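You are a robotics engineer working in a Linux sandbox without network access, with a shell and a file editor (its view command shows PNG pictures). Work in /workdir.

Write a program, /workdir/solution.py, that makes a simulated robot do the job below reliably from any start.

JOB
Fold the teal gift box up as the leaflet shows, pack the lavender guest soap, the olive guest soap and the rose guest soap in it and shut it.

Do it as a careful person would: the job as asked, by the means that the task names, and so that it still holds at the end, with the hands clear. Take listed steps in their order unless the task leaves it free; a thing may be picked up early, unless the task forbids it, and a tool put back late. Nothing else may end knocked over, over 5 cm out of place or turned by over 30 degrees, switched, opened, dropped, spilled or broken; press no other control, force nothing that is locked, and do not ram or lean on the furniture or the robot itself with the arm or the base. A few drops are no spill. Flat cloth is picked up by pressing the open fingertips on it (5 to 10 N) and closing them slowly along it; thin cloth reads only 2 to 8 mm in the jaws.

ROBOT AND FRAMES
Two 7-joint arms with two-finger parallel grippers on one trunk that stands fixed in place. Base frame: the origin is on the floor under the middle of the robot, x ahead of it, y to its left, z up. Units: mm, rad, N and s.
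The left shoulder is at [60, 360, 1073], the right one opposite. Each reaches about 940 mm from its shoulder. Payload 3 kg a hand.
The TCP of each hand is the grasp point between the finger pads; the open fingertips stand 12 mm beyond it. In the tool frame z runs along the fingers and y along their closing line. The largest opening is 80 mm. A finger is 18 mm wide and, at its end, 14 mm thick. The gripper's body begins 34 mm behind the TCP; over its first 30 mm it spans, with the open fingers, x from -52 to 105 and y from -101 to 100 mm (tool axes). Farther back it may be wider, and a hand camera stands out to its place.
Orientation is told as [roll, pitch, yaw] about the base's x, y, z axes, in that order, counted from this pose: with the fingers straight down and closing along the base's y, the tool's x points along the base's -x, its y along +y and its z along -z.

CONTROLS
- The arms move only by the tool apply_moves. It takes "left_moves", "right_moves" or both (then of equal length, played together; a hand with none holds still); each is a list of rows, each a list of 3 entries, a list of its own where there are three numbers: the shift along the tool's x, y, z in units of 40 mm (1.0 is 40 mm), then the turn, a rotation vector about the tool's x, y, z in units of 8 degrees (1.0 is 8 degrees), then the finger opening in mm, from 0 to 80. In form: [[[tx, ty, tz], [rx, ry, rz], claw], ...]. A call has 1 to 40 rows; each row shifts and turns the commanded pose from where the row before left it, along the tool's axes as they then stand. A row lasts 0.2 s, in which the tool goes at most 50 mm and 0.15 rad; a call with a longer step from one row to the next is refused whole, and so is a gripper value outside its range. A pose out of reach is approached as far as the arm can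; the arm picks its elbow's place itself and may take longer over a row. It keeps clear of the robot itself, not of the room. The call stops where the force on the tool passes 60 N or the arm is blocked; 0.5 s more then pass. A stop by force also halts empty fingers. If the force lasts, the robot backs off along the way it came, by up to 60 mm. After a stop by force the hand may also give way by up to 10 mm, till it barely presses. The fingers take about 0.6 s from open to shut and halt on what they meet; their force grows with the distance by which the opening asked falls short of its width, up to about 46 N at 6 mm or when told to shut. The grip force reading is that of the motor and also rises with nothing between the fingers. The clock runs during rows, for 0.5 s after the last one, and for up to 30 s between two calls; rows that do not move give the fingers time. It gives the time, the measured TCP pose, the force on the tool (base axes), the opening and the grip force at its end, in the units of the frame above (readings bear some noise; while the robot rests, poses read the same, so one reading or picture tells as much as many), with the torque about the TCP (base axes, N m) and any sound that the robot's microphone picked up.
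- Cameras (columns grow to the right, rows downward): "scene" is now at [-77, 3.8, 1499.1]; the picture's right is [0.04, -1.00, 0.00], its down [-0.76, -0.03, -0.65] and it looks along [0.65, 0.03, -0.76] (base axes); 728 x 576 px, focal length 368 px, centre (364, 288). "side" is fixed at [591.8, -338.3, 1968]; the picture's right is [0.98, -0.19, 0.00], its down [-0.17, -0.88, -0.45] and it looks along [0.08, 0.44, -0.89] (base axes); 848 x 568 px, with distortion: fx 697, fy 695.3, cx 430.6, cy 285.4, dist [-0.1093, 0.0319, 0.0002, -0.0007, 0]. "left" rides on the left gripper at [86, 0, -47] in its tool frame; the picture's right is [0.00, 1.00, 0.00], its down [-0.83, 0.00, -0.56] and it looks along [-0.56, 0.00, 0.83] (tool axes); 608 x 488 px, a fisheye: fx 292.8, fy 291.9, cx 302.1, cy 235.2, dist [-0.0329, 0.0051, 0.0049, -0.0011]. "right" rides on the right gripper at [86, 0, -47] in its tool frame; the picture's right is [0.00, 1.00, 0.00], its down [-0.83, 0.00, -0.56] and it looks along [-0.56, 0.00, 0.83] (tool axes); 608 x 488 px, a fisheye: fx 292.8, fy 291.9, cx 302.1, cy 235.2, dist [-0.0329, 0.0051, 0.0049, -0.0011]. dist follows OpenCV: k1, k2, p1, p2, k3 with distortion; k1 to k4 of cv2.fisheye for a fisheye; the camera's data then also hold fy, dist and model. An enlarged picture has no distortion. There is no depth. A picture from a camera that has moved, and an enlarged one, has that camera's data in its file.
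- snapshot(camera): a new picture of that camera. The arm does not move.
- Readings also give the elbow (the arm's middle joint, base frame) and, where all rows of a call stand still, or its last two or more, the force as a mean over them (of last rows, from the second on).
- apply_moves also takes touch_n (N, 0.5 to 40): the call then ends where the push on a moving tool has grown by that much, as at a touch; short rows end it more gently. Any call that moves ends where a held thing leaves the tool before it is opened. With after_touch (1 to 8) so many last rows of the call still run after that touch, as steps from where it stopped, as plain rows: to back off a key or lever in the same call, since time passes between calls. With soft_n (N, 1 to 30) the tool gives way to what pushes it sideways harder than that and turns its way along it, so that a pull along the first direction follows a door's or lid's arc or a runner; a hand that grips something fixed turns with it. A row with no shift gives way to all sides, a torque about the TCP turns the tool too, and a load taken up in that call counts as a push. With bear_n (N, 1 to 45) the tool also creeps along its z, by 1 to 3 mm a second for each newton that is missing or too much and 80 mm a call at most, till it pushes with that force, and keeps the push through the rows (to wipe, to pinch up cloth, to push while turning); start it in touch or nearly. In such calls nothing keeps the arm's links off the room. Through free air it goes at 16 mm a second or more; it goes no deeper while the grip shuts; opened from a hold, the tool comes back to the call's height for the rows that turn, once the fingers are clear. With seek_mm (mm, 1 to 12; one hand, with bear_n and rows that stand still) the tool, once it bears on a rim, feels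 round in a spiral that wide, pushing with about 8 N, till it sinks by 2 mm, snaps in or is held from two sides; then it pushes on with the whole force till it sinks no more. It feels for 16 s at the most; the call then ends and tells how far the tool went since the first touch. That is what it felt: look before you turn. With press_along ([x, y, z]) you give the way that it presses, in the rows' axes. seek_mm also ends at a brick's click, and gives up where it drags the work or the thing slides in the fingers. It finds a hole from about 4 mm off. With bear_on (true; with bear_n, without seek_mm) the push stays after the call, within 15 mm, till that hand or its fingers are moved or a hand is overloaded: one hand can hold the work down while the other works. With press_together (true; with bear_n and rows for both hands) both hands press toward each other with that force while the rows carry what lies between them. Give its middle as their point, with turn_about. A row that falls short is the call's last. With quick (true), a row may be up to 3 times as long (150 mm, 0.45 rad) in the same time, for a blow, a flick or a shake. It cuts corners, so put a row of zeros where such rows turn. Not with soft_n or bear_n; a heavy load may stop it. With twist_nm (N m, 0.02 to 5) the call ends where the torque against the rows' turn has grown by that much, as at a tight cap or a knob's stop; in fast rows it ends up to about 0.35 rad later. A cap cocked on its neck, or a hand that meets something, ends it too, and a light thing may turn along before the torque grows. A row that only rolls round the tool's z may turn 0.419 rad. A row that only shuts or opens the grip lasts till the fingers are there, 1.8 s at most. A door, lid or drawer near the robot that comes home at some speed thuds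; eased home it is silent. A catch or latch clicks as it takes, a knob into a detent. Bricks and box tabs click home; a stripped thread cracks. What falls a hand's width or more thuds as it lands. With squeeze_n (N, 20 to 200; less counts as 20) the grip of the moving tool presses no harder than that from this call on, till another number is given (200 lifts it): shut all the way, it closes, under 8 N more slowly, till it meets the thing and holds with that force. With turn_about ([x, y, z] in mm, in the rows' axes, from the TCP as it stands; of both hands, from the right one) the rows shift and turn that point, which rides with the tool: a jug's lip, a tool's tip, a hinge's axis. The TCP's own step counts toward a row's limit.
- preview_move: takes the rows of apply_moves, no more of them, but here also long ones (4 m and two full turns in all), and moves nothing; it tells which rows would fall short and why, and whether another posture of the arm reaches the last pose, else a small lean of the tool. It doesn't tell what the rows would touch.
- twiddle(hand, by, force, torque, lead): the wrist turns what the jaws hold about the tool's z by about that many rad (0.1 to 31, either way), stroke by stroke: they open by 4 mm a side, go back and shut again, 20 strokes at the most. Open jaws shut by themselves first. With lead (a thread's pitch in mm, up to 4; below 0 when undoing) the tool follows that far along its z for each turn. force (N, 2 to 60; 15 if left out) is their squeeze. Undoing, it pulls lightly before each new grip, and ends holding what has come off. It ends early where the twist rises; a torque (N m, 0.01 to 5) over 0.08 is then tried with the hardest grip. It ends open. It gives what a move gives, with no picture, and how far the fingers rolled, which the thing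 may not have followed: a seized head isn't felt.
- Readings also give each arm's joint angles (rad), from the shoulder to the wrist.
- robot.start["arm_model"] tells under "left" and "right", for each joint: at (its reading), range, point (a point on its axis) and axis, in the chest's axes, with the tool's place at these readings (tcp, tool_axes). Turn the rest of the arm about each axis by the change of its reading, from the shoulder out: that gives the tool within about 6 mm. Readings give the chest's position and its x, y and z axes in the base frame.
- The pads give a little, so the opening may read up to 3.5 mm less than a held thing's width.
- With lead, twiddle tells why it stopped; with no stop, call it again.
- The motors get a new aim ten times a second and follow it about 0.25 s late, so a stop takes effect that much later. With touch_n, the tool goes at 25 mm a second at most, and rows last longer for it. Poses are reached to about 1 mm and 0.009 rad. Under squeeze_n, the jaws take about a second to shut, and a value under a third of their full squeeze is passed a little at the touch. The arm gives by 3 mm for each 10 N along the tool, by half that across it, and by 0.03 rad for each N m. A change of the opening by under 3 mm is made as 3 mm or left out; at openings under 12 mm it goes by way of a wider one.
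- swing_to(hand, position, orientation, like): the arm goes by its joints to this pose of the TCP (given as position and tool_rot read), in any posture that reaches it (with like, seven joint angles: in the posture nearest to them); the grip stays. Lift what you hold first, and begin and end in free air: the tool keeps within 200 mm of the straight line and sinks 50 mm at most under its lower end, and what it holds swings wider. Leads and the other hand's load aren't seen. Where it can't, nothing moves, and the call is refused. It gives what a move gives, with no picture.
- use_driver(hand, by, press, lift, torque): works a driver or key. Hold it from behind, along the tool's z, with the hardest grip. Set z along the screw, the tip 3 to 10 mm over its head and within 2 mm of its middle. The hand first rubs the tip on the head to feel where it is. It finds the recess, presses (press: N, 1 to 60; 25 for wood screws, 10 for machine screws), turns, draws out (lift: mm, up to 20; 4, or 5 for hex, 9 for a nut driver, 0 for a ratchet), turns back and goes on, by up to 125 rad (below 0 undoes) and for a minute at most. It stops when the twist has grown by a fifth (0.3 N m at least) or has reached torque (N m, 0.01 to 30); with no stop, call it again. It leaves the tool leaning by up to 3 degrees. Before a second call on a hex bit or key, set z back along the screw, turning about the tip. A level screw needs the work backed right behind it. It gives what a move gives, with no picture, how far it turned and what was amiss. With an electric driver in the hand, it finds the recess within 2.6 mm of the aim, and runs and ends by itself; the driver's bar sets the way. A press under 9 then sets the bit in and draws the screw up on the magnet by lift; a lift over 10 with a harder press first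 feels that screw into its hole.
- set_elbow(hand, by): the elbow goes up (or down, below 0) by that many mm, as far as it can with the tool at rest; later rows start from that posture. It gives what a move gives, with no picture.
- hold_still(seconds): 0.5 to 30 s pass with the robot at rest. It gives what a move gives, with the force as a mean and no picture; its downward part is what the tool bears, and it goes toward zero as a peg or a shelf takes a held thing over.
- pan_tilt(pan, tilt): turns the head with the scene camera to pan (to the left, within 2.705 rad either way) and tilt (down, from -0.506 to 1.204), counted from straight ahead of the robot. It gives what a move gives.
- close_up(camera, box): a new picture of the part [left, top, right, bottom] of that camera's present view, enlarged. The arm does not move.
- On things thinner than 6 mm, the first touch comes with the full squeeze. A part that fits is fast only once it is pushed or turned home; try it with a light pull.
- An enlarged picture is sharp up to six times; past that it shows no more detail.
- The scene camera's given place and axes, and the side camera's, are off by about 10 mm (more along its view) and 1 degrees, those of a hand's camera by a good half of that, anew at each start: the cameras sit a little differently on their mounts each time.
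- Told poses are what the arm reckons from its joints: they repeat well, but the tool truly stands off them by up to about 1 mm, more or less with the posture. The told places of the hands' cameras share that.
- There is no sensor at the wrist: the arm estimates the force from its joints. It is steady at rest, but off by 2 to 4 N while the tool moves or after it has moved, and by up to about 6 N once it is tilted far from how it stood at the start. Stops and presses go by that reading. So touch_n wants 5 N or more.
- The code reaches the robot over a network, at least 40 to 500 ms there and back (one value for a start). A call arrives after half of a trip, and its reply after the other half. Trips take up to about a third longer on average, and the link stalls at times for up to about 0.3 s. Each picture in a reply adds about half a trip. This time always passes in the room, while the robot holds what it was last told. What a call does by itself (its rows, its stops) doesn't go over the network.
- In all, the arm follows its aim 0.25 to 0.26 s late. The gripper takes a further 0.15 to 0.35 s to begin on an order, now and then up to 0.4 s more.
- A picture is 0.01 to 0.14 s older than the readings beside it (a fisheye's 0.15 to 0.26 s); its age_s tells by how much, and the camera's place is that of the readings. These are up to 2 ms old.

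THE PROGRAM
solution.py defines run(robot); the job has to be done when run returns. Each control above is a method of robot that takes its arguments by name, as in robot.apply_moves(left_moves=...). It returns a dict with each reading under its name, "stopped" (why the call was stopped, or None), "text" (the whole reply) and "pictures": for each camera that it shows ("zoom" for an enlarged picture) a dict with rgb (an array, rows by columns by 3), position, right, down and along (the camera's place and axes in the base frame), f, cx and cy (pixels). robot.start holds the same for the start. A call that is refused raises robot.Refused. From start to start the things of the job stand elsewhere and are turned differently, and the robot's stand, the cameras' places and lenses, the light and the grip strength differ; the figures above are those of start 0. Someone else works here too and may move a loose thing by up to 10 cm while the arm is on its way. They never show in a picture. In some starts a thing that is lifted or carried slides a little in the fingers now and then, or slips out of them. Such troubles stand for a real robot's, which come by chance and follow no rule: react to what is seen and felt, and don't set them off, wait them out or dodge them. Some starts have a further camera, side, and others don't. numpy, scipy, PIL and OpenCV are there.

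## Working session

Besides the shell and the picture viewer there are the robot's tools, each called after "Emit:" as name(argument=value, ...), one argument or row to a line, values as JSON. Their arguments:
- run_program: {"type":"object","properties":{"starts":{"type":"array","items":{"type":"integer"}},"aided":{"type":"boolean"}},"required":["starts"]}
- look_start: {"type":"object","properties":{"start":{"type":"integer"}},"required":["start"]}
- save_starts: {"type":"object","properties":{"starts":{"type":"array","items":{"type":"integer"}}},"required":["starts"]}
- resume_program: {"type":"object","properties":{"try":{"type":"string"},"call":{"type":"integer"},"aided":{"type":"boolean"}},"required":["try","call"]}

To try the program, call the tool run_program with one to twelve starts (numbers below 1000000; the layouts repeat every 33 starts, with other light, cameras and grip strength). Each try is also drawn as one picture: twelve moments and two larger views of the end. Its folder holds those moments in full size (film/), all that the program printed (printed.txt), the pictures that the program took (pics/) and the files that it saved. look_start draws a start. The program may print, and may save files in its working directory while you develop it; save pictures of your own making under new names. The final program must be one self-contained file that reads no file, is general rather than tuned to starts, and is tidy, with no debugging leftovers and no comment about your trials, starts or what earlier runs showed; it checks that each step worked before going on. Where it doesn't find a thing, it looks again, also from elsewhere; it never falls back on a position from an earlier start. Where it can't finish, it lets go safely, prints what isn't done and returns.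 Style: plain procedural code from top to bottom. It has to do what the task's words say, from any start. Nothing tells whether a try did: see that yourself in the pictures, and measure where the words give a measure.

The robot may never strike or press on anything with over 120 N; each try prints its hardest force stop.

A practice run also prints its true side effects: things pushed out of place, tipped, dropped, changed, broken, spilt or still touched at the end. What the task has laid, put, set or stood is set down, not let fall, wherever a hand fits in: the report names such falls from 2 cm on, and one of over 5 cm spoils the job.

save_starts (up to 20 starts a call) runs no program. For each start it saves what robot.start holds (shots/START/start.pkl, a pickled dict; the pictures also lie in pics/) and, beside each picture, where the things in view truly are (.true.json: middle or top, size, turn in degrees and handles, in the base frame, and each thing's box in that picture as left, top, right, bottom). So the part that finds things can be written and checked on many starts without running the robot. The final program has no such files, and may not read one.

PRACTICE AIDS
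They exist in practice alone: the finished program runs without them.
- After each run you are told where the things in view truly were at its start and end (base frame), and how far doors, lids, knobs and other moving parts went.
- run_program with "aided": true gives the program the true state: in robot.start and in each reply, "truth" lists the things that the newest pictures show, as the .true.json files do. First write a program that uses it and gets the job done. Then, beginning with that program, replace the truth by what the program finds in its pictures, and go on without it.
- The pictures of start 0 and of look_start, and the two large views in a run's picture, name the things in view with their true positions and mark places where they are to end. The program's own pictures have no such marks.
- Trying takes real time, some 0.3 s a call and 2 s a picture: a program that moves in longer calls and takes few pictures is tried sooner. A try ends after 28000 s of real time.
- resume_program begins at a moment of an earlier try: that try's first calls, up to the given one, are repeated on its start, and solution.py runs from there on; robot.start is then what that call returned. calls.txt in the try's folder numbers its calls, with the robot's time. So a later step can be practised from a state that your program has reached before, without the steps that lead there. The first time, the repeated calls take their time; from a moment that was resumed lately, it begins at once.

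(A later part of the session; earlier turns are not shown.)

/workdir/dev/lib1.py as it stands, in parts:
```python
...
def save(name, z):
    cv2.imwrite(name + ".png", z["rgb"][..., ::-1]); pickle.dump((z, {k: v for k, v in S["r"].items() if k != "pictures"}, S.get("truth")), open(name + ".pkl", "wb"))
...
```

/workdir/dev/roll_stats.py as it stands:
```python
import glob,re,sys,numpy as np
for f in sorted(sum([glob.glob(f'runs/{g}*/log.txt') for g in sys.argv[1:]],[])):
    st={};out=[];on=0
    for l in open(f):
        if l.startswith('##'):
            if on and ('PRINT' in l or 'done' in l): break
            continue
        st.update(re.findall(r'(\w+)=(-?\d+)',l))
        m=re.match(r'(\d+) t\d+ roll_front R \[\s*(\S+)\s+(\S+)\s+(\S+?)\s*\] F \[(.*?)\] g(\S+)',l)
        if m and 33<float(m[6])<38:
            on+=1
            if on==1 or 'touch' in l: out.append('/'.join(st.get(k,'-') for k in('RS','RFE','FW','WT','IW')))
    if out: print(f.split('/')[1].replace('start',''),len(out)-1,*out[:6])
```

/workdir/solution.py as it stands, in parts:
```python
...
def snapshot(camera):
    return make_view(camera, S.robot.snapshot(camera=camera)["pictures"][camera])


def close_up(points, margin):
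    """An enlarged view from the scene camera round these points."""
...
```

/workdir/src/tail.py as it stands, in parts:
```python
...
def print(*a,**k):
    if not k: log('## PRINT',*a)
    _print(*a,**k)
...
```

```bash
cd /workdir && cat src/p1_base.py && cat b.sh f.sh r.sh dev/roll.sh
```

```text
"""Folds the teal gift box as its leaflet shows, packs the three guest soaps in it and shuts it.

Lengths are in mm and angles in degrees. The box's frame has its origin under the middle of the
box's floor, with x along the long side, y toward the lid and z up.
"""
from functools import partial
from itertools import product
from types import SimpleNamespace

import cv2
import numpy as np
from scipy.optimize import least_squares
from scipy.spatial.transform import Rotation

HANDS = ("left", "right")
SHOULDER = {"left": np.array([60.0, 360.0]), "right": np.array([60.0, -360.0])}
PARK = {"left": (350.0, 480.0, 1060.0), "right": (345.0, -280.0, 1110.0)}
PARKED_ELBOW = {"left": 55, "right": 0}
ELBOW_OUT = {"left": 42, "right": 18}  # leaves room between the wrists where both hands work on the box
UP = np.array([0.0, 0.0, 1.0])
TIP = (0.0, 0.0, 12.0)  # between the fingertips, in the tool's frame
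FINGER_HALF_WIDTH = 8.7
FINGER_THICKNESS = 13.0
TOUCH_GAP = 0.6  # how far the hand gives way after it has stopped at a touch
SWING_DIP = 50  # how far the hand may sink on its way when the arm goes by its joints

S = SimpleNamespace()  # the robot, its last readings and what is known of the things


class Stuck(Exception):
    """A step cannot go on."""


# ---------------------------------------------------------------- geometry

def cos(angle):
    return np.cos(np.radians(angle))


def sin(angle):
    return np.sin(np.radians(angle))


def toward(heading):
    return np.stack([cos(heading), sin(heading), np.zeros_like(heading)], -1)


def heading_of(vector):
    return np.degrees(np.arctan2(vector[..., 1], vector[..., 0]))


def wrap(angle, period=360):
    return (angle + period / 2) % period - period / 2


def length(vector):
    return np.linalg.norm(vector, axis=-1)


def frame(place=(0, 0, 0), turn=(0, 0, 0)):
    matrix = np.eye(4)
    matrix[:3, :3] = Rotation.from_rotvec(np.radians(turn)).as_matrix()
    matrix[:3, 3] = place
    return matrix


def turned_about(point, turn):
    return frame(point, turn) @ frame(-np.asarray(point))


def turn_of(matrix):
    return np.degrees(Rotation.from_matrix(matrix[:3, :3]).as_rotvec())


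def carried(matrix, points):
    return np.asarray(points) @ matrix[:3, :3].T + matrix[:3, 3]


# ---------------------------------------------------------------- the box

CARD = 3.0
BACK_CREASE = np.array([0.0, 61.7, 1.5])
LID_CREASE = np.array([0.0, 61.7, 49.5])  # with the back wall up
FRONT = -58.0  # y of the middle of the finished front wall
RIM = 51.0
BACK_BEND = 42.5  # the angle that the back wall springs back to from square
KEPT_BEND = 0.58  # the part of a deep bend that stays when the card springs back
BALANCE = np.array([0.0, 46.0, 0.0])  # the flat blank's centre of mass
SIDES = {"left": -1, "right": 1}


def make_panels():
    """Each panel's parent, a point of its crease, the way it points and its outline, all as laid flat."""
    def whole(half):
        return half + [(-x, y) for x, y in reversed(half)]

    panels = {
        "floor": (None, (0, 0), (0, 1), whole([(96.5, -61.6), (96.5, 61.7)])),
        "front wall": ("floor", (0, -61.6), (0, -1), whole([(96.5, -109.6), (96.5, -61.6)])),
        "wall top": ("front wall", (0, -109.6), (0, -1), whole([(93.8, -116.4), (93.8, -109.6)])),
        "inner wall": ("wall top", (0, -116.4), (0, -1),
                       whole([(35, -162.2), (38, -165), (68, -165), (71, -162.2), (91, -162.2), (93.8, -116.4)])),
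        "back wall": ("floor", (0, 61.7), (0, 1), whole([(96.5, 61.7), (96.5, 109.7)])),
        "lid": ("back wall", (0, 109.7), (0, 1), whole([(92, 109.7), (92, 222.7)])),
        "flap": ("lid", (0, 222.7), (0, 1), whole([(87, 222.7), (75, 262.7)])),
    }
    for side, s in SIDES.items():
        for part, parent, crease, out, outline in (
                ("side", "floor", (96.5, 0), (1, 0), [(96.5, -58.2), (144.4, -58.2), (144.4, 58.2), (96.5, 58.2)]),
                ("front ear", f"{side} side", (120, -58.2), (0, -1),
                 [(99.5, -58.2), (99.5, -117.8), (132.6, -117.8), (142.5, -98), (142.5, -58.2)]),
                ("back ear", f"{side} side", (120, 58.2), (0, 1),
                 [(142.5, 58.2), (142.5, 94), (132.6, 114), (99.5, 114), (99.5, 58.2)]),
                ("wing", "lid", (92, 180), (1, 0),
                 [(92, 115), (103, 119), (118, 135), (129, 154), (132, 165), (132, 200.5), (92, 216.5)])):
            panels[f"{side} {part}"] = (parent, (s * crease[0], crease[1]), (s * out[0], out[1]),
                                        [(s * x, y) for x, y in outline[::s]])
    return panels


PANELS = make_panels()


def ground_frame():
    """The box's frame as it would be with the floor on the table."""
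    return frame((S.box["x"], S.box["y"], S.box["z"]), (0, 0, S.box["yaw"]))


def tray_frame():
    """The frame of the box's floor. Tipped by 0 the box stands on its floor, and by 1 it rests on its back wall."""
    return ground_frame() @ turned_about(BACK_CREASE, (-S.box["tipped"] * S.box["back wall"], 0, 0))


def box_faces():
    """Both faces of each panel in the base frame, anticlockwise as seen from outside."""
    placed = {None: tray_frame()}
    faces = []
    for name, (parent, crease, out, outline) in PANELS.items():
        placed[name] = placed[parent] @ turned_about((*crease, CARD / 2), S.box[name] * np.cross((*out, 0), UP))
        under = np.pad(np.array(outline, float), ((0, 0), (0, 1)))
        faces += [carried(placed[name], under + CARD * UP), carried(placed[name], under[::-1])]
    return faces


# ---------------------------------------------------------------- moving

def tool(hand):
    matrix = frame(S.read[hand + "_position"] - S.height_error[hand] * UP)
    matrix[:3, :3] = Rotation.from_euler("xyz", S.read[hand + "_tool_rot"]).as_matrix() * [-1, 1, -1]
    return matrix


def where(hand, corner=TIP):
    """Where a corner of the hand is, in the box's frame."""
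    return carried(np.linalg.inv(ground_frame()) @ tool(hand), corner)


def attitude(heading, lean=(0, 0)):
    """Tool axes with the fingers down, the camera toward the heading and the wrist leant toward x and y."""
    z = -np.array([*np.tan(np.radians(lean)), 1.0])
    z /= length(z)
    y = np.cross(z, toward(heading))
    y /= length(y)
    return np.column_stack([np.cross(y, z), y, z])


def spot(point, axes, opening, corner=TIP, within=None):
    """A waypoint that puts a corner of the hand on a point of the box's frame, or of the frame given."""
    matrix = frame(np.asarray(point) - axes @ corner)
    matrix[:3, :3] = axes
    return (ground_frame() if within is None else within) @ matrix, opening


def shifted(hand, shift=(0, 0, 0), opening=None):
    """A waypoint at a shift, along the box's axes, from where the hand is aimed."""
    return frame(ground_frame()[:3, :3] @ shift) @ S.aim[hand], S.opening[hand] if opening is None else opening


def play(paths, **options):
    """Runs one row for each waypoint of each hand's path, and tells whether the hands got to the end."""
    moves = {}
    for hand, path in paths.items():
        rows = moves[hand + "_moves"] = []
        for pose, opening in path:
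            step = np.linalg.inv(S.aim[hand]) @ pose
            rows.append([(step[:3, 3] / 40).tolist(), (turn_of(step) / 8).tolist(), float(opening)])
            S.aim[hand], S.opening[hand] = pose, opening
    S.read = S.robot.apply_moves(**moves, **options)
    S.clicks += str(S.read.get("heard", "")).count("click")
    arrived = not S.read["stopped"]
    for hand in paths:
        force = length(S.read[hand + "_ft_force"])
        miss = np.linalg.inv(tool(hand)) @ S.aim[hand]
        arrived = arrived and length(miss[:3, 3]) < 5 + 0.35 * force and length(turn_of(miss)) < 5
        # Under a load the tool stands off its aim, and the next rows count from the aim.
        if not arrived or force < 5 or "bear_n" in options:
            S.aim[hand] = tool(hand)
    return arrived


def move(hand, *waypoints, step=35, **options):
    """Goes straight from waypoint to waypoint, and tells whether the hand got to the end."""
    path, last = [], S.aim[hand]
    for pose, opening in waypoints:
        leg = np.linalg.inv(last) @ pose
        shift, turn = leg[:3, 3], turn_of(leg)
        rows = int(max(length(shift) / step, length(turn) / 8)) + 1
        path += [(last @ frame(shift * k / rows, turn * k / rows), opening) for k in range(1, rows + 1)]
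        last = pose
    return all(play({hand: path[k:k + 40]}, **options) for k in range(0, len(path), 40))


def go(hand, *waypoints, **options):
    """A move that has to get to its end. A small miss is made up for."""
    arrived = move(hand, *waypoints, **options)
    if not arrived and not S.read["stopped"] and length((tool(hand) - waypoints[-1][0])[:3, 3]) < 12:
        arrived = move(hand, waypoints[-1], **options)
    if not arrived:
        raise Stuck(f"the {hand} hand did not get where it was sent ({S.read['stopped'] or 'it fell short'})")


def grip(hand, opening, **options):
    """Opens or shuts the fingers and gives the opening that they came to."""
    move(hand, shifted(hand, opening=opening), **options)
    return S.read[hand + "_gripper_width"]


def touch_down(hand, depth, step=1.5):
    if move(hand, shifted(hand, -depth * UP), step=step, touch_n=6) or not S.read["stopped"]:
        raise Stuck(f"the {hand} hand felt nothing under it")


def bear(hand, force, along=-UP, **options):
    """Presses along a direction of the box's frame."""
    along = tool(hand)[:3, :3].T @ ground_frame()[:3, :3] @ along
    play({hand: [shifted(hand)] * 6}, bear_n=force, press_along=along.tolist(), **options)


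def wait(seconds):
    S.read = S.robot.hold_still(seconds=seconds)


def rise(hand, height):
    """Lifts the fingertips to a height over the table, first easing off what they press on."""
    if length(S.read[hand + "_ft_force"]) > 8:
        move(hand, shifted(hand, 20 * UP), step=8)
        S.aim[hand] = tool(hand)
    if where(hand)[2] < height - 5:
        move(hand, shifted(hand, (height - where(hand)[2]) * UP), step=20)


def wrist_turn(hand, pose):
    """How far the wrist is turned from the middle of its range."""
    return wrap(heading_of(pose[:3, 0]) - heading_of(SHOULDER[hand] - pose[:2, 3]) - 45 * SIDES[hand])


def clear_height():
    return max(100, np.vstack(box_faces())[:, 2].max() - S.box["z"] + 50)


def above(pose, height):
    """A pose, raised if need be so that the fingertips are this high over the table."""
    return frame(max(0, S.box["z"] + height - carried(pose, TIP)[2]) * UP) @ pose


def posture(hand, pose, swivel):
    """Joint angles, in rad, that put the tool at a pose with the elbow swung outward by an angle."""
    model, side = S.arm_model[hand], SIDES[hand]

    def misses(angles):
        link, joints = frame(S.read["chest position"]), []
        for point, axis, turn in zip(model["point"], np.array(model["axis"]), np.degrees(angles - model["at"])):
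            joints.append(carried(link, point))
            link = link @ turned_about(point, turn * axis)
        elbow, wrist = joints[3] - joints[0], joints[4] - joints[0]
        out = np.cross(wrist, UP)
        swung = np.degrees(np.arctan2(side * elbow @ out, elbow @ np.cross(out, wrist) / length(wrist)))
        askew = link[:3, :3] @ np.transpose(model["tool_axes"]) - pose[:3, :3]
        return [*(carried(link, model["tcp"]) - pose[:3, 3]), *(100 * askew.ravel()), swung - swivel]

    bearing = side * heading_of(pose[:2, 3] - SHOULDER[hand])
    guess = [bearing - 1.6 * swivel, 45, 1.5 * swivel, 120, -1.5 * swivel, 55, -side * wrist_turn(hand, pose) - 45]
    angles = least_squares(misses, np.radians(guess), max_nfev=40).x
    if swivel and angles[1] < 0:  # the shoulder's three joints give the same posture in two ways
        angles[:3] = angles[:3] * [1, -1, 1] + [np.pi, 0, np.pi]
    middle = np.mean(model["range"], 1)
    return middle + wrap(angles - middle, 2 * np.pi)


def swing(hand, pose, swivel=0):
    """Goes through free air by the joints, and tells whether the robot found a way."""
    orientation = Rotation.from_matrix(pose[:3, :3] * [-1, 1, -1]).as_euler("xyz")
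    try:
        S.read = S.robot.swing_to(hand=hand, position=pose[:3, 3].tolist(), orientation=orientation.tolist(),
                                  like=posture(hand, pose, swivel).tolist())
    except S.robot.Refused:
        return False
    S.aim[hand] = tool(hand)
    return True


def is_parked(hand):
    return length(tool(hand)[:3, 3] - PARK[hand]) < 10


def travel(hand, waypoint, height=None, elbow_out=True):
    """Goes up, across and down to a waypoint, with the wrist turning the way that its joint allows."""
    height, (end, opening) = height or clear_height(), waypoint
    over = above(end, height)
    way = over[:3, 3] - PARK[hand]
    if is_parked(hand) and length(way) > 10:
        move(hand, (frame(0.4 * way) @ S.aim[hand], opening), step=45)
        swing(hand, above(frame(-0.08 * way) @ over, clear_height() + SWING_DIP), ELBOW_OUT[hand] * elbow_out)
    rise(hand, height)
    start = S.aim[hand]
    turn = wrist_turn(hand, end) - wrist_turn(hand, start)
    turn += wrap(heading_of(end[:3, 0]) - heading_of(start[:3, 0]) - turn)
    halfway = frame((over[:3, 3] - start[:3, 3]) / 2) @ turned_about(start[:3, 3], turn / 2 * UP) @ start
    go(hand, *[(pose, opening) for pose in ([halfway] if abs(turn) > 120 else []) + [over, end]])


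def park(*hands):
    """Takes the arms out of the scene camera's view of the work."""
    hands = [hand for hand in hands if not is_parked(hand)]
    for hand in hands:
        rise(hand, clear_height() + SWING_DIP)
    for hand in hands:
        pose, opening = spot(PARK[hand], attitude(180), S.opening[hand], (0, 0, 0), np.eye(4))
        swing(hand, frame(0.4 * (tool(hand)[:3, 3] - PARK[hand])) @ pose, PARKED_ELBOW[hand])
        travel(hand, (pose, opening))


#!/bin/bash
cd /workdir; cat src/p*.py src/tail.py src/$1.py > solution.py; python -c "import ast;ast.parse(open('solution.py').read())"; date
#!/bin/bash
cd /workdir; python - <<'F'
import glob,ast,re
s=''.join(open(f).read().strip('\n')+'\n\n\n' for f in sorted(glob.glob('src/p*.py'))).rstrip('\n')+'\n'
open('solution.py','w').write(s); t=ast.parse(s)
print(s.count('\n'),'lines; long:',[i+1 for i,l in enumerate(s.split('\n')) if len(l)>120])
names=[n.name for n in t.body if isinstance(n,(ast.FunctionDef,ast.ClassDef))]+[x.id for n in t.body if isinstance(n,ast.Assign) for x in n.targets]
print('unused',[n for n in names if len(re.findall(rf'\b{n}\b',s))<2],'dups',{n for n in names if names.count(n)>1})
for f in ast.walk(t):
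    if isinstance(f,ast.FunctionDef):
        st={n.id for n in ast.walk(f) if isinstance(n,ast.Name) and isinstance(n.ctx,ast.Store)}|{a.arg for a in f.args.args}; ld={n.id for n in ast.walk(f) if isinstance(n,ast.Name) and isinstance(n.ctx,ast.Load)}
        if st-ld-{'_'}: print('unused local',f.name,st-ld)
        if st&set(names): print('shadows',f.name,st&set(names))
print([l for l in s.split('\n') if re.search(r'open\(|truth|pickle|debug|TODO',l)])
F
#!/bin/bash
# r.sh try-folder first-step [last-step] ['extra statements']   (resumes after the step before first-step)
cd /workdir; python - "$@" <<'F'
import sys,zlib,re
d,first=sys.argv[1],int(sys.argv[2]); last=int(sys.argv[3]) if len(sys.argv)>3 else 99
n=int(re.search(rf'## done {first-1} \w+ (\d+)',open(f'runs/{d}/log.txt').read())[1])
z=zlib.compress(open(f'runs/{d}/state{n:03d}.pkl','rb').read())
open('src/m2.py','w').write(f"STATE=_pickle.loads(__import__('zlib').decompress({z!r})); FIRST={first}; LAST={last}; N0={n}\n"+(sys.argv[4] if len(sys.argv)>4 else '')+'\n')
print('resume',d,n)
F
./b.sh m2
#!/bin/bash
for r in "$@"; do echo == $r; grep -E "^[0-9]+ t[0-9]+ roll_front R|PRINT roll|done 8" runs/$r/log.txt | sed -n '2,$p' | sed 's/STOP:.*measured one/LEFT/; s/ t[0-9]* roll_front R//' | cut -c1-150; done
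```

```bash
cd /workdir && dev/roll.sh 107_start1049 107_start1048 107_start1051 | head -150; python dev/roll_stats.py 107
```

```text
== 107_start1049
193 [  65.2 -155.5   49.3] F [-1 -4  3] g44.0 WT=63 IW=14
194 [ 65.8 -49.5  52.3] F [ 0 -6  7] g36.8 LS=75 RFE=108 FW=80 WT=72 IW=9
195 [ 65.6 -54.3  44.4] F [ 2 -1 10] g36.0 LS=87 RS=87 RFE=99 FW=71 WT=91 IW=11
196 [ 65.8 -48.2  45.2] F [ 0 -2  4] g35.5 touch LS=90 RS=90 RFE=89 FW=80 WT=92 IW=12
197 [ 65.7 -50.2  50.2] F [ 0 -5  8] g36.2 LS=84 RS=84 RFE=91 WT=77 IW=10
198 [ 65.8 -55.3  41.8] F [0 1 8] g36.2 LS=90 RS=90 RFE=88 FW=71 WT=94 IW=13
199 [ 65.6 -49.2  44.9] F [ 0 -2  4] g35.5 touch FW=80 WT=91 IW=15
200 [ 65.8 -50.6  50.3] F [ 0 -4  7] g36.2 LS=84 RS=84 RFE=91 WT=76 IW=12
201 [ 65.8 -55.2  41.5] F [-1  0  6] g36.2 LS=90 RS=90 RFE=88 FW=71 WT=92 IW=16
202 [ 65.8 -49.6  44.3] F [2 0 4] g35.8 touch FW=78 WT=89 IW=19
203 [ 65.5 -50.1  49.1] F [ 0 -5  5] g36.2 LS=85 RS=84 RFE=91 WT=75 IW=16
204 [ 65.6 -55.   41.1] F [0 0 8] g36.0 LS=90 RS=90 RFE=89 FW=72 WT=89 IW=21
205 [ 64.5 -48.1  45.8] F [0 0 3] g35.8 touch FW=81 WT=87 IW=22
206 [ 65.8 -50.7  50.3] F [ 1 -5  7] g36.0 LS=84 RS=84 FW=78 WT=72 IW=18
207 [ 66.  -55.9  41. ] F [-2 -1  8] g36.0 LS=90 RS=90 FW=70 WT=87 IW=25
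208 [ 65.4 -47.2  46. ] F [-2 -1  5] g35.5 touch FW=82 WT=84 IW=27
209 [ 66.2 -50.9  50. ] F [ 0 -6  7] g36.0 LS=83 RS=83 FW=77 WT=69 IW=23
210 [ 66.  -55.5  41.2] F [1 1 8] g36.0 LS=90 RS=90 FW=69 WT=83 IW=29
211 [ 66.1 -46.6  44. ] F [-2 -1  5] g35.5 touch LS=88 RS=88 FW=84 WT=81 IW=33
212 [ 66.  -50.7  50.2] F [ 0 -5  8] g36.0 LS=83 RS=83 FW=79 WT=65 IW=26
## PRINT roll_front: the inner wall does not go down over the ears
234 [  66.4 -210.     5.3] F [ 0 -1  1] g43.8
235 [  65.4 -154.8   47.6] F [-2 -1  0] g43.8
236 [ 65.8 -49.4  50.6] F [ 0 -3  2] g35.8 RFE=111 FW=88 WT=58 IW=22
237 [ 65.9 -54.8  41.6] F [ 0 -1  6] g36.2 LS=88 RS=88 RFE=95 FW=79 WT=77 IW=29
238 [ 66.7 -44.1  30.7] F [ 0 -2  4] g35.8 LS=90 RS=90 RFE=90 FW=90 WT=95 IW=34
239 [ 66.2 -47.1  20.3] F [-1  0  4] g27.2 LEFT WT=97 IW=52
240 [ 66.  -48.9  18.1] F [0 1 7] g27.0 WT=98 IW=56
243 [ 66.  -49.3  13.8] F [-1  0  4] g27.5 WT=98 IW=59 box=(565,170,736,-80,0)
244 [ 66.2 -58.6  14.5] F [0 0 0] g9.2 RS=88 WT=74 IW=107 box=(563,170,742,-80,5)
245 [ 65.8 -57.9  15.3] F [ 0 -1  0] g9.2 LS=88 box=(563,170,737,-80,0)
251 [ 66.4 -57.6  13.1] F [1 0 2] g9.5 HEARD click, click WT=86 IW=95
## done 8 roll_front 261 t541
== 107_start1048
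318 [  65.8 -156.2   49.2] F [-1 -7  5] g43.7 FW=4 WT=63 IW=12
319 [ 65.8 -49.4  51.6] F [ -1 -10   3] g36.3 RS=76 RFE=112 FW=85 WT=70 IW=7
320 [ 65.9 -55.1  46.2] F [ 0  0 13] g36.6 LS=83 RS=83 RFE=104 FW=76 WT=84 IW=9
321 [ 65.3 -50.6  45.3] F [ 0 -4  6] g35.9 touch LS=89 RS=89 RFE=89 FW=84 WT=93 IW=8
322 [ 65.9 -49.6  50.5] F [ 0 -6  6] g36.3 LS=85 RS=85 RFE=93 WT=74 IW=6
323 [ 65.9 -55.3  40.7] F [ 0 -1 10] g36.3 LS=90 RS=90 RFE=89 FW=76 WT=96 IW=9
324 [ 66.1 -48.9  40. ] F [ 0 -3  3] g36.3 touch FW=86 WT=92 IW=16
325 [ 66.  -50.4  48.3] F [ 1 -8  4] g36.6 LS=85 RS=85 RFE=93 FW=84 WT=73 IW=13
326 [ 66.  -56.4  41.4] F [1 1 7] g36.3 LS=89 RS=89 RFE=88 FW=75 WT=89 IW=16
327 [ 64.9 -46.6  31.9] F [ 0 -6  7] g35.5 RFE=90 FW=90 WT=98 IW=30
328 [ 66.  -47.7  22.3] F [-1 -3  0] g27.4 LEFT IW=49
329 [ 65.6 -49.2  19.5] F [0 0 8] g27.0 IW=54
332 [ 64.4 -49.4  14.9] F [-1 -4  7] g27.4 IW=58
333 [ 65.7 -58.   15.8] F [-2 -4  1] g9.2 WT=68 IW=112 box=(628,161,743,-92,6)
334 [ 65.2 -58.1  15.6] F [ 0 -3  2] g9.2 box=(627,162,737,-92,0)
340 [ 66.5 -57.7  14.5] F [ 4 -2  7] g9.6 HEARD click, click WT=86 IW=95
## done 8 roll_front 350 t814
== 107_start1051
107_1033 1 75/122/96/56/8 87/97/90/75/11
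107_1048 2 76/112/85/70/7 89/89/84/93/8 90/89/86/92/16
107_1049 6 74/108/80/72/9 90/89/80/92/12 90/88/80/91/15 90/88/78/89/19 90/89/81/87/22 90/89/82/84/27
107_1052 1 76/117/92/63/6 88/96/91/84/8
107_1054 0 77/114/88/68/10
107_31 1 76/121/96/57/9 86/98/91/73/13grep: runs/107_start1051/log.txt: No such file or directory
```

```bash
cd /workdir && diff src_bak_103/p5_walls.py src/p5_walls.py; cat dev/roll_stats.py; cat src/p8_run.py
```

```text
107a108,110
>     def resistance():
>         return S.read[hand + "_ft_force"] @ ground_frame()[:3, :3] @ out
> 
112,113c115,116
<         bear(hand, 12, -out)
<         resistance = S.read[hand + "_ft_force"] @ ground_frame()[:3, :3] @ out
---
>         reading_error = np.clip(resistance(), 0, 4)
>         bear(hand, float(12 + 2 * S.retries + reading_error), -out)
115c118
<         caught = resistance > 6 and farther > -7
---
>         caught = resistance() > 6 + reading_error and farther > -7
231c234,235
<     # An ear that the inner wall has drawn in blocks it, and springs back when the wall is eased.
---
>     # Pressed level with the front wall drawn back, the inner wall rights the sides by their ears.
>     # An ear that it has drawn in blocks it, and springs back when the wall is eased.
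232a237
>         move("right", backing(29, 35, 36, 8), step=3, touch_n=force)
import glob,re,sys,numpy as np
for f in sorted(sum([glob.glob(f'runs/{g}*/log.txt') for g in sys.argv[1:]],[])):
    st={};out=[];on=0
    for l in open(f):
        if l.startswith('##'):
            if on and ('PRINT' in l or 'done' in l): break
            continue
        st.update(re.findall(r'(\w+)=(-?\d+)',l))
        m=re.match(r'(\d+) t\d+ roll_front R \[\s*(\S+)\s+(\S+)\s+(\S+?)\s*\] F \[(.*?)\] g(\S+)',l)
        if m and 33<float(m[6])<38:
            on+=1
            if on==1 or 'touch' in l: out.append('/'.join(st.get(k,'-') for k in('RS','RFE','FW','WT','IW')))
    if out: print(f.split('/')[1].replace('start',''),len(out)-1,*out[:6])


# ---------------------------------------------------------------- the job

MOST_RETRIES = 3


def let_go():
    """Opens the hands where they are and draws them back."""
    for hand in sorted(HANDS, key=lambda hand: length(S.read[hand + "_ft_force"])):
        S.aim[hand] = tool(hand)
        width = S.read[hand + "_gripper_width"]
        if width > S.opening[hand] + 30:
            move(hand, shifted(hand, -where(hand)[2] * UP), step=4, touch_n=8)
        if width > S.opening[hand] + 2:
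            grip(hand, min(80, width + 20))
        if where(hand)[2] < 170:
            move(hand, (tool(hand) @ frame((0, 0, -45)), S.opening[hand]), step=10)
            grip(hand, 80)
            rise(hand, 120)


def attempt(step, *arguments):
    """Does a step, and where that fails lets go, looks at the box again and starts the step anew."""
    for S.retries in range(MOST_RETRIES + 1):
        try:
            if S.retries and step is not survey:
                look()
            return step(*arguments)
        except (Stuck, S.robot.Refused) as trouble:
            print(f"{step.__name__}: {trouble}")
            let_go()
            if S.retries == MOST_RETRIES:
                raise


def run(robot):
    S.robot, S.read, S.arm_model = robot, robot.start, robot.start["arm_model"]
    S.clicks, S.unchecked, S.edge_error, S.failed_pushes, S.soaps, S.settled = 0, {}, {}, [], {}, set()
    S.opening, S.height_error = dict.fromkeys(HANDS, 80), dict.fromkeys(HANDS, 0)
    S.aim = {hand: tool(hand) for hand in HANDS}
    S.box = dict.fromkeys([*PANELS, "x", "y", "yaw", "tipped"], 0.0)
    S.box["z"] = min(tool(hand)[2, 3] for hand in HANDS) - 240
    steps = [("finding the flat box", survey), ("finding the soaps", map_soaps),
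             ("bringing the box within reach", place_blank)]
    steps += [(f"folding the {hand} side", fold_side, hand) for hand in HANDS]
    steps += [(f"folding the {hand} ears", fold_ears, hand) for hand in HANDS]
    steps += [("rolling the front wall", roll_front), ("turning the box", bring_tray, FOR_LID),
              ("folding the back wall", fold_back_wall), ("laying the lid on the table", bring_tray, FOR_WINGS)]
    steps += [("folding a wing", fold_wing, hand) for hand in HANDS]
    steps += [("folding the flap", fold_flap), ("standing the box on its floor", bring_tray, FOR_LID)]
    steps += [(f"packing the {name} soap", pack_soap, name) for name in SOAPS]
    steps += [("checking that all soaps are in", check_soaps), ("shutting the lid", shut_lid)]
    for number, (_, *step) in enumerate(steps):
        try:
            attempt(*step)
        except (Stuck, robot.Refused):
            print("Not done:", ", ".join(words for words, *_ in steps[number:]))
            return
    print("The box is folded, packed and shut.")
```

```bash
cd /workdir && cat src/tail.py; cat src/m1.py; sed -n '/^18[5-9] /,/^198 /p' runs/107_start1049/log.txt | cut -c1-220; ls runs | tail -20
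```

```text
import sys as _sys, time as _time, pickle as _pickle, traceback as _tb
np.set_printoptions(suppress=True,precision=1,linewidth=200)
ABBR={"left side":"LS","right side":"RS","left front ear":"LFE","right front ear":"RFE","left back ear":"LBE","right back ear":"RBE","front wall":"FW","wall top":"WT","inner wall":"IW","back wall":"BW","lid":"LID","left lid wing":"LW","right lid wing":"RW","lid flap":"FL"}
TR={}; SHOWN={}
def log(*a):
    with open('log.txt','a') as f: print(*a,file=f)
class Spy:
    def __init__(s,r): s.r=r; s.start=r.start; s.Refused=r.Refused; s.n=0; s.t=0
    def __getattr__(s,name):
        def call(**kw):
            fs=[f.name for f in _tb.extract_stack()][:-1]; fs=fs[len(fs)-fs[::-1].index('run'):]
            try: r=getattr(s.r,name)(**kw)
            except s.Refused as e: log('## REFUSED',s.n,name,e); raise
            s.n+=1; s.t=r.get('clock',s.t)
            for t in r.get('truth') or []: TR[t['name'].replace('teal gift box','box')]=t
            now={a:round(TR['box '+k]['now']) for k,a in ABBR.items() if 'box '+k in TR}
            for k,t in TR.items():
                if k=='box' or 'soap' in k or 'towel' in k: now[k[:4]]=(*[round(v) for v in t['centre']],round(t.get('yaw') or 0),round(t.get('tilt',0)))
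            ch=[k for k in now if k not in SHOWN or np.abs(np.subtract(now[k],SHOWN[k])).max()>(k not in('WT','IW'))]; SHOWN.update({k:now[k] for k in ch})
            o=[f'{s.n} t{s.t:.0f}','/'.join(f for f in fs if f not in('play','move','go','<genexpr>','<listcomp>','attempt','stage','_run'))[-40:]]
            if 'left_position' in r and hasattr(S,'box'):
                S.read=r
                for h in HANDS:
                    if h+'_moves' in kw: o+=[h[0].upper(),where(h),'F',np.round(ground_frame()[:3,:3].T@r[h+'_ft_force']).astype(int),f"g{r[h+'_gripper_width']:.1f}"]
            if r.get('stopped'): o+=['touch' if 'as much as was asked' in r['stopped'] else 'STOP:'+r['stopped'][26:150]]
            o+=['SHORT:'+l.split('can: ')[-1][:110] for l in r['text'].split('\n') if 'out of reach' in l]
            if name=='swing_to': o+=['swing',kw['hand'],np.array(r[kw['hand']+'_joint angles'])]
            if r.get('heard'): o+=['HEARD',r['heard']]
            with open('text.txt','a') as f: print(s.n,[l for l in r['text'].split('\n') if not l.startswith(('left_','right_','chest','head','clock')) or 'joint a' in l or 'elbow' in l],file=f)
            log(*o,*[f'{k}={now[k]}'.replace(' ','') for k in ch]); return r
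        return call
def cmp(tag):
    if 'box' not in TR: return log('##',tag,S.robot.n,box_place(),' '.join(f"{a}={S.box[k.replace('lid ','')]:.0f}" for k,a in ABBR.items()))
    T=TR['box']; c=carried(tray_frame(),[0,0,1.5])
    log('##',tag,S.robot.n,f't{S.robot.t:.0f}',np.round(box_place()),'err',np.array([*(c-T['centre']),wrap(S.box['yaw']-T['yaw'])]),' '.join(f"{a}={S.box[k.replace('lid ','')]:.0f}/{TR['box '+k]['now']:.0f}" for k,a in ABBR.items() if 'box '+k in TR and (k.replace('lid ','') in S.unchecked or abs(S.box[k.replace('lid ','')]-TR['box '+k]['now'])>8)))
_rc=read_creases; _lk=look; LQ=[]
def read_creases(view,panels):
    q=_rc(view,panels); LQ.append((q,view)); return q
def look():
    LQ.clear(); un=dict(S.unchecked)
    try: _lk()
    finally:
        view=LQ[-1][1]; u2,S.unchecked=S.unchecked,un; cmp('look '+'/'.join(f'{max(a for a,_ in LQ[k:k+2]):.2f}' for k in range(0,min(16,len(LQ)),2))+(f" tip{S.box['tipped']:.0f}" if S.box['tipped'] else '')); S.unchecked=u2
        im=view.rgb.astype(np.uint8); _pickle.dump((SimpleNamespace(**{**vars(view),'rgb':im}),dict(S.box),S.mount,TR),open(f'look{S.robot.n:03d}.pkl','wb'))
        for f in box_faces(): cv2.polylines(im,[np.round(project(view,f)).astype(np.int32)],True,(255,255,0))
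        cv2.imwrite(f'look{S.robot.n:03d}.jpg',im[...,::-1])
def keep(): _pickle.dump({k:(SimpleNamespace(**{**vars(v),'rgb':v.rgb.astype(np.uint8)}) if k=='scene' else v) for k,v in vars(S).items() if k not in('robot','read','retries')},open(f'state{S.robot.n:03d}.pkl','wb'))
_ss=spot_soap
def spot_soap(view,name):
    r=_ss(view,name); t=TR.get(name+' guest soap')
    if not r: log('## soap',name,view.camera,'none')
    if r:
        log('## soap',name,view.camera,np.round([r[k] for k in 'xyz']),r['size'][1],*(['err',np.array([r[k] for k in 'xyz'])-t['centre'],round(wrap(r['yaw']-t['yaw'],180),1)] if t else []))
    if 1:
        im=view.rgb.astype(np.uint8); _pickle.dump((SimpleNamespace(**{**vars(view),'rgb':im}),dict(S.box),S.mount,TR),open(f'soap{S.robot.n:03d}.pkl','wb'))
    return r
_at=attempt; FIRST=0; LAST=99; NSTEP=[0]
def attempt(step,*a):
    NSTEP[0]+=1
    if NSTEP[0]==FIRST: vars(S).update(STATE); S.scene=snapshot('scene'); wait(0.5)
    if not FIRST<=NSTEP[0]<=LAST: return
    _at(step,*a); keep(); log('## done',NSTEP[0],step.__name__,S.robot.n,f't{S.robot.t:.0f}')
_print=print
def print(*a,**k):
    if not k: log('## PRINT',*a)
    _print(*a,**k)
_run=run; N0=0
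def run(robot):
    spy=Spy(robot); spy.n=N0; spy.start={'arm_model':None,**spy.start}; _run(spy)

185 t390 l_front/lift_edge/come_down/travel/swing swing right [-0.1  0.4  1.   2.2 -0.4  0.8 -0.6]
186 t391 roll_front/lift_edge/come_down/travel R [  52.2 -183.8    8.7] F [ 1 -1  1] g0.0 box=(564,169,736,-80,0)
187 t396 roll_front/lift_edge/come_down R [  53.9 -183.    -4.4] F [-1 -1  1] g0.0 RFE=68
188 t396 roll_front/lift_edge/come_down R [  52.2 -183.8    1.7] F [-1 -1  1] g0.0 RFE=66
189 t398 roll_front/lift_edge/bear R [  52.2 -173.6    1.1] F [  1 -11   2] g0.0 RFE=75 box=(566,170,736,-80,0)
190 t403 roll_front/lift_edge R [  52.8 -145.3   51.6] F [ 0 -7  3] g0.0 RFE=66 FW=2 WT=44 IW=15
191 t404 roll_front/lift_edge R [  53.2 -189.7   31.4] F [-1  1  1] g0.0 FW=0 WT=18 IW=2
192 t408 roll_front R [  66.  -210.1    4.5] F [-1 -2  1] g44.5
193 t412 roll_front R [  65.2 -155.5   49.3] F [-1 -4  3] g44.0 WT=63 IW=14
194 t418 roll_front R [ 65.8 -49.5  52.3] F [ 0 -6  7] g36.8 LS=75 RFE=108 FW=80 WT=72 IW=9
195 t419 roll_front R [ 65.6 -54.3  44.4] F [ 2 -1 10] g36.0 LS=87 RS=87 RFE=99 FW=71 WT=91 IW=11
196 t421 roll_front R [ 65.8 -48.2  45.2] F [ 0 -2  4] g35.5 touch LS=90 RS=90 RFE=89 FW=80 WT=92 IW=12
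197 t423 roll_front R [ 65.7 -50.2  50.2] F [ 0 -5  8] g36.2 LS=84 RS=84 RFE=91 WT=77 IW=10
198 t424 roll_front R [ 65.8 -55.3  41.8] F [0 1 8] g36.2 LS=90 RS=90 RFE=88 FW=71 WT=94 IW=13
101_start751
101_start755
102_start1042
103_start1048
103_start1049
103_start1050
103_start1051
103_start1052
103_start1053
103_start1054
103_start1055
104_start1051
105_start1051
106_start1048
107_start1033
107_start1048
107_start1049
107_start1052
107_start1054
107_start31
```

```bash
cd /workdir && ls runs/107_start1049/pics | head -80; ls runs/105_start1051 runs/105_start1051/pics runs/104_start1051/pics | head -60
```

```text
000_left.json
000_left.png
000_right.json
000_right.png
000_scene.json
000_scene.png
000_side.json
000_side.png
008_scene.json
008_scene.png
009_zoom.json
009_zoom.png
021_left.json
021_left.png
023_left.json
023_left.png
026_left.json
026_left.png
030_zoom.json
030_zoom.png
031_zoom.json
031_zoom.png
032_zoom.json
032_zoom.png
033_zoom.json
033_zoom.png
034_zoom.json
034_zoom.png
035_zoom.json
035_zoom.png
036_zoom.json
036_zoom.png
037_zoom.json
037_zoom.png
038_zoom.json
038_zoom.png
039_zoom.json
039_zoom.png
054_zoom.json
054_zoom.png
069_zoom.json
069_zoom.png
074_left.json
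074_left.png
078_zoom.json
078_zoom.png
083_right.json
083_right.png
112_zoom.json
112_zoom.png
142_zoom.json
142_zoom.png
179_zoom.json
179_zoom.png
214_zoom.json
214_zoom.png
266_zoom.json
266_zoom.png
304_zoom.json
304_zoom.png
324_zoom.json
324_zoom.png
345_zoom.json
345_zoom.png
358_zoom.json
358_zoom.png
385_zoom.json
385_zoom.png
411_zoom.json
411_zoom.png
437_zoom.json
437_zoom.png
456_zoom.json
456_zoom.png
457_zoom.json
457_zoom.png
458_zoom.json
458_zoom.png
459_zoom.json
459_zoom.png
runs/104_start1051/pics:
112_right.json
112_right.png
113_scene.json
113_scene.png
141_zoom.json
141_zoom.png
171_zoom.json
171_zoom.png
207_zoom.json
207_zoom.png
242_zoom.json
242_zoom.png
294_zoom.json
294_zoom.png

runs/105_start1051:
calls.txt
film
film.png
log.txt
look246.jpg
look246.pkl
pics
printed.txt
solution.py
state246.pkl
text.txt

runs/105_start1051/pics:
242_zoom.json
242_zoom.png
243_scene.json
243_scene.png
291_zoom.json
291_zoom.png
```

```bash
cd /workdir && cat > /tmp/snap.py <<'F'
def run(robot):
    robot.snapshot(camera="right")
    robot.close_up(camera="right", box=[150,150,460,400])
F
cp /tmp/snap.py solution.py; sed -n 190,200p runs/107_start1049/calls.txt | cut -c1-150
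```

```text
190 402.7 s apply_moves
191 404.3 s apply_moves
192 407.9 s apply_moves
193 412.0 s apply_moves
194 417.6 s apply_moves
195 419.2 s apply_moves
196 420.9 s apply_moves
197 422.7 s apply_moves
198 424.3 s apply_moves
199 426.0 s apply_moves
200 427.9 s apply_moves
```

Emit:
resume_program(
  try="107_start1049",
  call=194,
  aided=true,
)

```text
start 1049: the program ran to its end; ended at 414 s after 2 calls; force stops 0; side effects: gift box is still touched; gift box front is still touched; gift box inner is still touched; gift box lid is still touched; picture: runs/108_start1049/film.png
truly, at the start (base frame, mm): teal gift box middle [621.0, 178.0, 736.0], turned -81.0 degrees; lavender guest soap middle [809.0, -26.0, 755.0], turned 136.0 degrees; teal gift box inside top [623.0, 178.0, 737.0], turned -81.0 degrees; olive guest soap middle [756.0, -75.0, 755.0], turned 133.0 degrees; rose guest soap middle [703.0, -124.0, 755.0], turned 130.0 degrees; soap drying board middle [756.0, -75.0, 739.0], turned 133.0 degrees; teal gift box right front ear middle [555.0, 44.0, 736.0], turned to -0.0 degrees (shut 90.0, open 0.0); hand towel middle [675.0, -394.0, 1167.0], its own corners [[555.0, -411.0, 1039.0], [793.0, -392.0, 1041.0], [789.0, -369.0, 1049.0], [557.0, -400.0, 1050.0]], 6% lying open; teal gift box left side middle [601.0, 297.0, 736.0], turned to 0.0 degrees (shut 90.0, open 0.0); teal gift box right side middle [641.0, 59.0, 736.0], turned to 0.0 degrees (shut 90.0, open 0.0); teal gift box left back ear middle [685.0, 311.0, 736.0], turned to 0.0 degrees (shut 90.0, open 0.0); teal gift box left front ear middle [515.0, 282.0, 736.0], turned to -0.0 degrees (shut 90.0, open 0.0); teal gift box back wall middle [706.0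, 192.0, 736.0], turned to -0.0 degrees (shut 90.0, open 0.0); teal gift box front wall middle [536.0, 164.0, 736.0], turned to -0.0 degrees (shut 90.0, open 0.0); teal gift box wall top middle [509.0, 159.0, 736.0], turned to -0.0 degrees (shut 90.0, open 0.0); teal gift box left lid wing middle [770.0, 314.0, 736.0], turned to 0.0 degrees (shut 90.0, open 0.0)
truly, at the end (base frame, mm): teal gift box middle [566.0, 171.0, 736.0], turned -80.0 degrees; lavender guest soap middle [809.0, -26.0, 755.0], turned 136.0 degrees; teal gift box inside top [568.0, 171.0, 737.0], turned -80.0 degrees; olive guest soap middle [756.0, -75.0, 755.0], turned 133.0 degrees; rose guest soap middle [703.0, -124.0, 755.0], turned 130.0 degrees; teal gift box back wall middle [651.0, 186.0, 736.0], turned to -0.0 degrees (shut 90.0, open 0.0); teal gift box right front ear middle [532.0, 87.0, 766.0], turned to 108.9 degrees (shut 90.0, open 0.0); teal gift box wall top middle [502.0, 159.0, 785.0], turned to 70.5 degrees (shut 90.0, open 0.0); teal gift box inner wall middle [527.0, 164.0, 794.0], turned to 9.3 degrees (shut 90.0, open 0.0); teal gift box lid middle [730.0, 200.0, 736.0], turned to 0.0 degrees (shut 90.0, open 0.0); teal gift box front wall middle [502.0, 159.0, 760.0], turned to 81.7 degrees (shut 90.0, open 0.0); teal gift box left back ear middle [611.0, 257.0, 766.0], turned to 87.1 degrees (shut 90.0, open 0.0); teal gift box right side middle [585.0, 70.0, 759.0], turned to 74.8 degrees (shut 90.0, open 0.0); teal gift box right back ear middle [638.0, 106.0, 766.0], turned to 89.0 degrees (shut 90.0, open 0.0); teal gift box left lid wing middle [713.0, 309.0, 736.0], turned to 0.0 degrees (shut 90.0, open 0.0); teal gift box left side middle [548.0, 272.0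, 759.0], turned to 74.9 degrees (shut 90.0, open 0.0)
truly, parts that move: teal gift box right front ear turns from 90 (shut) to 0 (open) degrees: -0 at the start, -0 to 129.9 on the way, 108.9 at the end; teal gift box left side turns from 90 (shut) to 0 (open) degrees: 0 at the start, 0 to 134 on the way, 74.9 at the end; teal gift box right side turns from 90 (shut) to 0 (open) degrees: 0 at the start, 0 to 132.8 on the way, 74.8 at the end; teal gift box left back ear turns from 90 (shut) to 0 (open) degrees: 0 at the start, 0 to 149 on the way, 87.1 at the end; teal gift box left front ear turns from 90 (shut) to 0 (open) degrees: -0 at the start, -0 to 128.3 on the way, 65.9 at the end; teal gift box back wall turns from 90 (shut) to 0 (open) degrees: -0 at the start, -0 to -0 on the way, -0 at the end; teal gift box front wall turns from 90 (shut) to 0 (open) degrees: -0 at the start, -0 to 81.7 on the way, 81.7 at the end; teal gift box wall top turns from 90 (shut) to 0 (open) degrees: -0 at the start, -0.7 to 71 on the way, 70.5 at the end
```

```bash
cd /workdir; ls runs/108_start1049/pics | tail -6; python - <<'F'
import glob
from PIL import Image
fs=sorted(glob.glob('runs/108_start1049/pics/*.png'))[-2:]
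ims=[Image.open(f).convert('RGB') for f in fs]; print(fs,[i.size for i in ims])
W=sum(i.width for i in ims);H=max(i.height for i in ims)
o=Image.new('RGB',(W,H));x=0
for i in ims:o.paste(i,(x,0));x+=i.width
o.save('/tmp/a.png')
F
```

```text
235_right.json
235_right.png
236_zoom.json
236_zoom.png
['runs/108_start1049/pics/235_right.png', 'runs/108_start1049/pics/236_zoom.png'] [(608, 488), (608, 608)]
```

View /tmp/a.png

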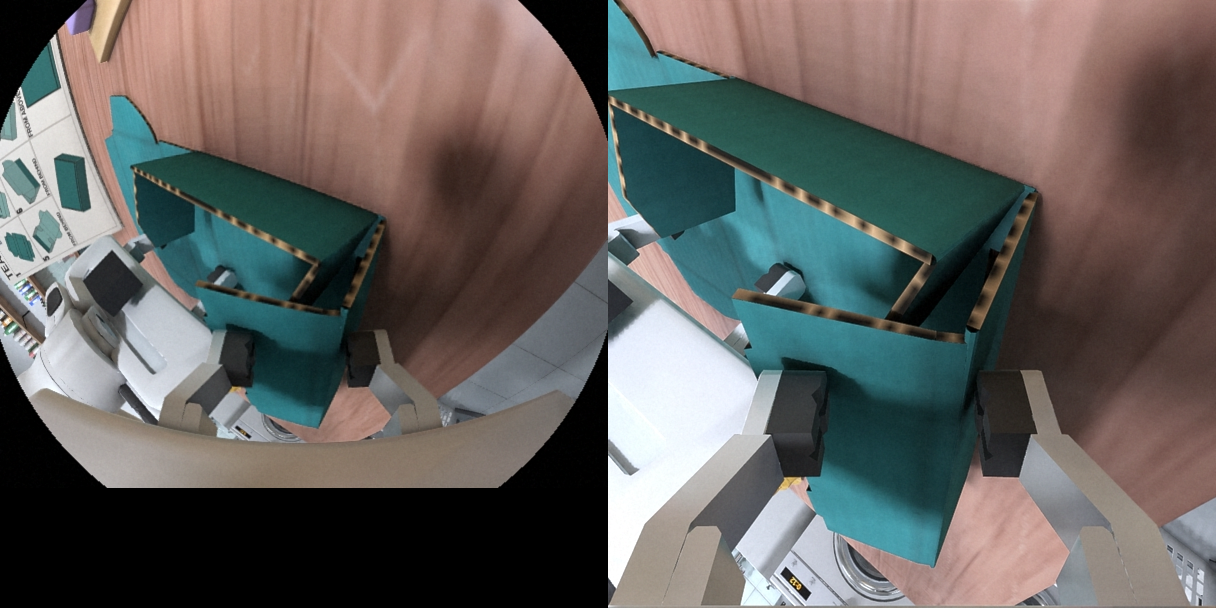

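```bash
cd /workdir && python dev/roll_stats.py 08 09 10 | awk '{print}' | cut -c1-150 | tail -75
```

```text
080_25 3 76/120/95/59/8 78/116/95/58/8 81/109/93/61/10 83/101/91/57/26
080_27 1 76/112/83/72/9 89/100/88/85/10
080_29 3 76/119/94/61/6 78/115/94/59/6 82/107/92/63/9 84/100/92/58/31
080_31 4 74/119/96/54/8 74/117/96/54/8 79/112/94/56/10 82/104/92/58/15 82/97/92/54/35
080_684 3 77/120/95/59/7 79/114/95/59/8 82/107/92/62/10 84/100/92/59/26
090_729 3 75/121/95/57/10 77/118/95/56/10 80/114/95/60/10 83/106/93/61/17
090_730 0 88/97/91/81/8
090_739 3 75/116/91/63/7 79/116/94/61/6 82/109/94/63/8 85/95/89/64/28
090_741 1 76/112/86/70/7 89/96/89/87/9
090_742 3 76/123/96/57/10 76/118/96/56/10 78/112/94/57/10 83/102/92/57/26
090_744 3 76/119/95/59/6 78/116/95/60/6 81/111/93/62/7 83/106/93/63/15
090_746 1 74/106/79/72/9 90/95/85/91/10
090_750 2 74/115/92/59/8 79/115/94/60/9 88/94/92/81/12
090_751 3 77/120/95/59/8 77/114/95/58/8 82/107/93/62/12 84/99/90/59/28
090_753 1 74/109/82/70/9 89/93/88/90/10
090_755 2 76/118/91/65/7 79/118/94/64/7 83/108/92/66/8
090_757 3 76/120/95/59/8 76/116/95/58/7 80/110/93/59/9 82/104/93/56/19
101_1033 4 76/122/96/56/9 76/122/96/57/9 78/115/96/56/10 80/110/94/58/11 82/101/92/52/28
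101_1035 1 77/117/90/66/9 82/117/93/67/9
101_1036 1 77/116/87/70/10 84/116/92/71/10
101_1042 1 78/114/87/70/9 84/109/92/71/10
101_751 3 74/117/95/54/8 76/117/95/55/8 79/111/95/57/10 82/103/93/56/20
101_755 1 73/114/87/67/7 83/116/93/70/8
103_1048 1 75/115/89/65/9 81/115/93/65/9
103_1049 1 75/113/83/74/8 89/90/88/88/8
103_1050 1 78/116/85/75/8 84/120/92/74/7
103_1051 6 75/117/93/59/9 78/117/95/56/9 81/109/93/59/10 83/102/93/55/25 83/89/85/53/51 83/90/87/48/64
103_1052 3 77/119/94/62/6 79/116/94/61/6 82/107/92/63/8 82/102/92/58/26
103_1053 3 76/118/92/63/9 79/116/94/62/9 82/108/92/62/11 82/99/92/56/30
103_1054 1 76/111/82/72/10 89/89/87/90/10
103_1055 2 78/115/90/68/6 82/115/93/67/6 87/94/89/77/21
104_1051 3 77/120/94/61/8 77/115/94/59/8 82/108/94/61/9 82/100/92/54/29
105_1051 1 77/118/93/62/8 89/94/87/88/9
107_1033 1 75/122/96/56/8 87/97/90/75/11
107_1048 2 76/112/85/70/7 89/89/84/93/8 90/89/86/92/16
107_1049 6 74/108/80/72/9 90/89/80/92/12 90/88/80/91/15 90/88/78/89/19 90/89/81/87/22 90/89/82/84/27
107_1052 1 76/117/92/63/6 88/96/91/84/8
107_1054 0 77/114/88/68/10
107_31 1 76/121/96/57/9 86/98/91/73/13
```

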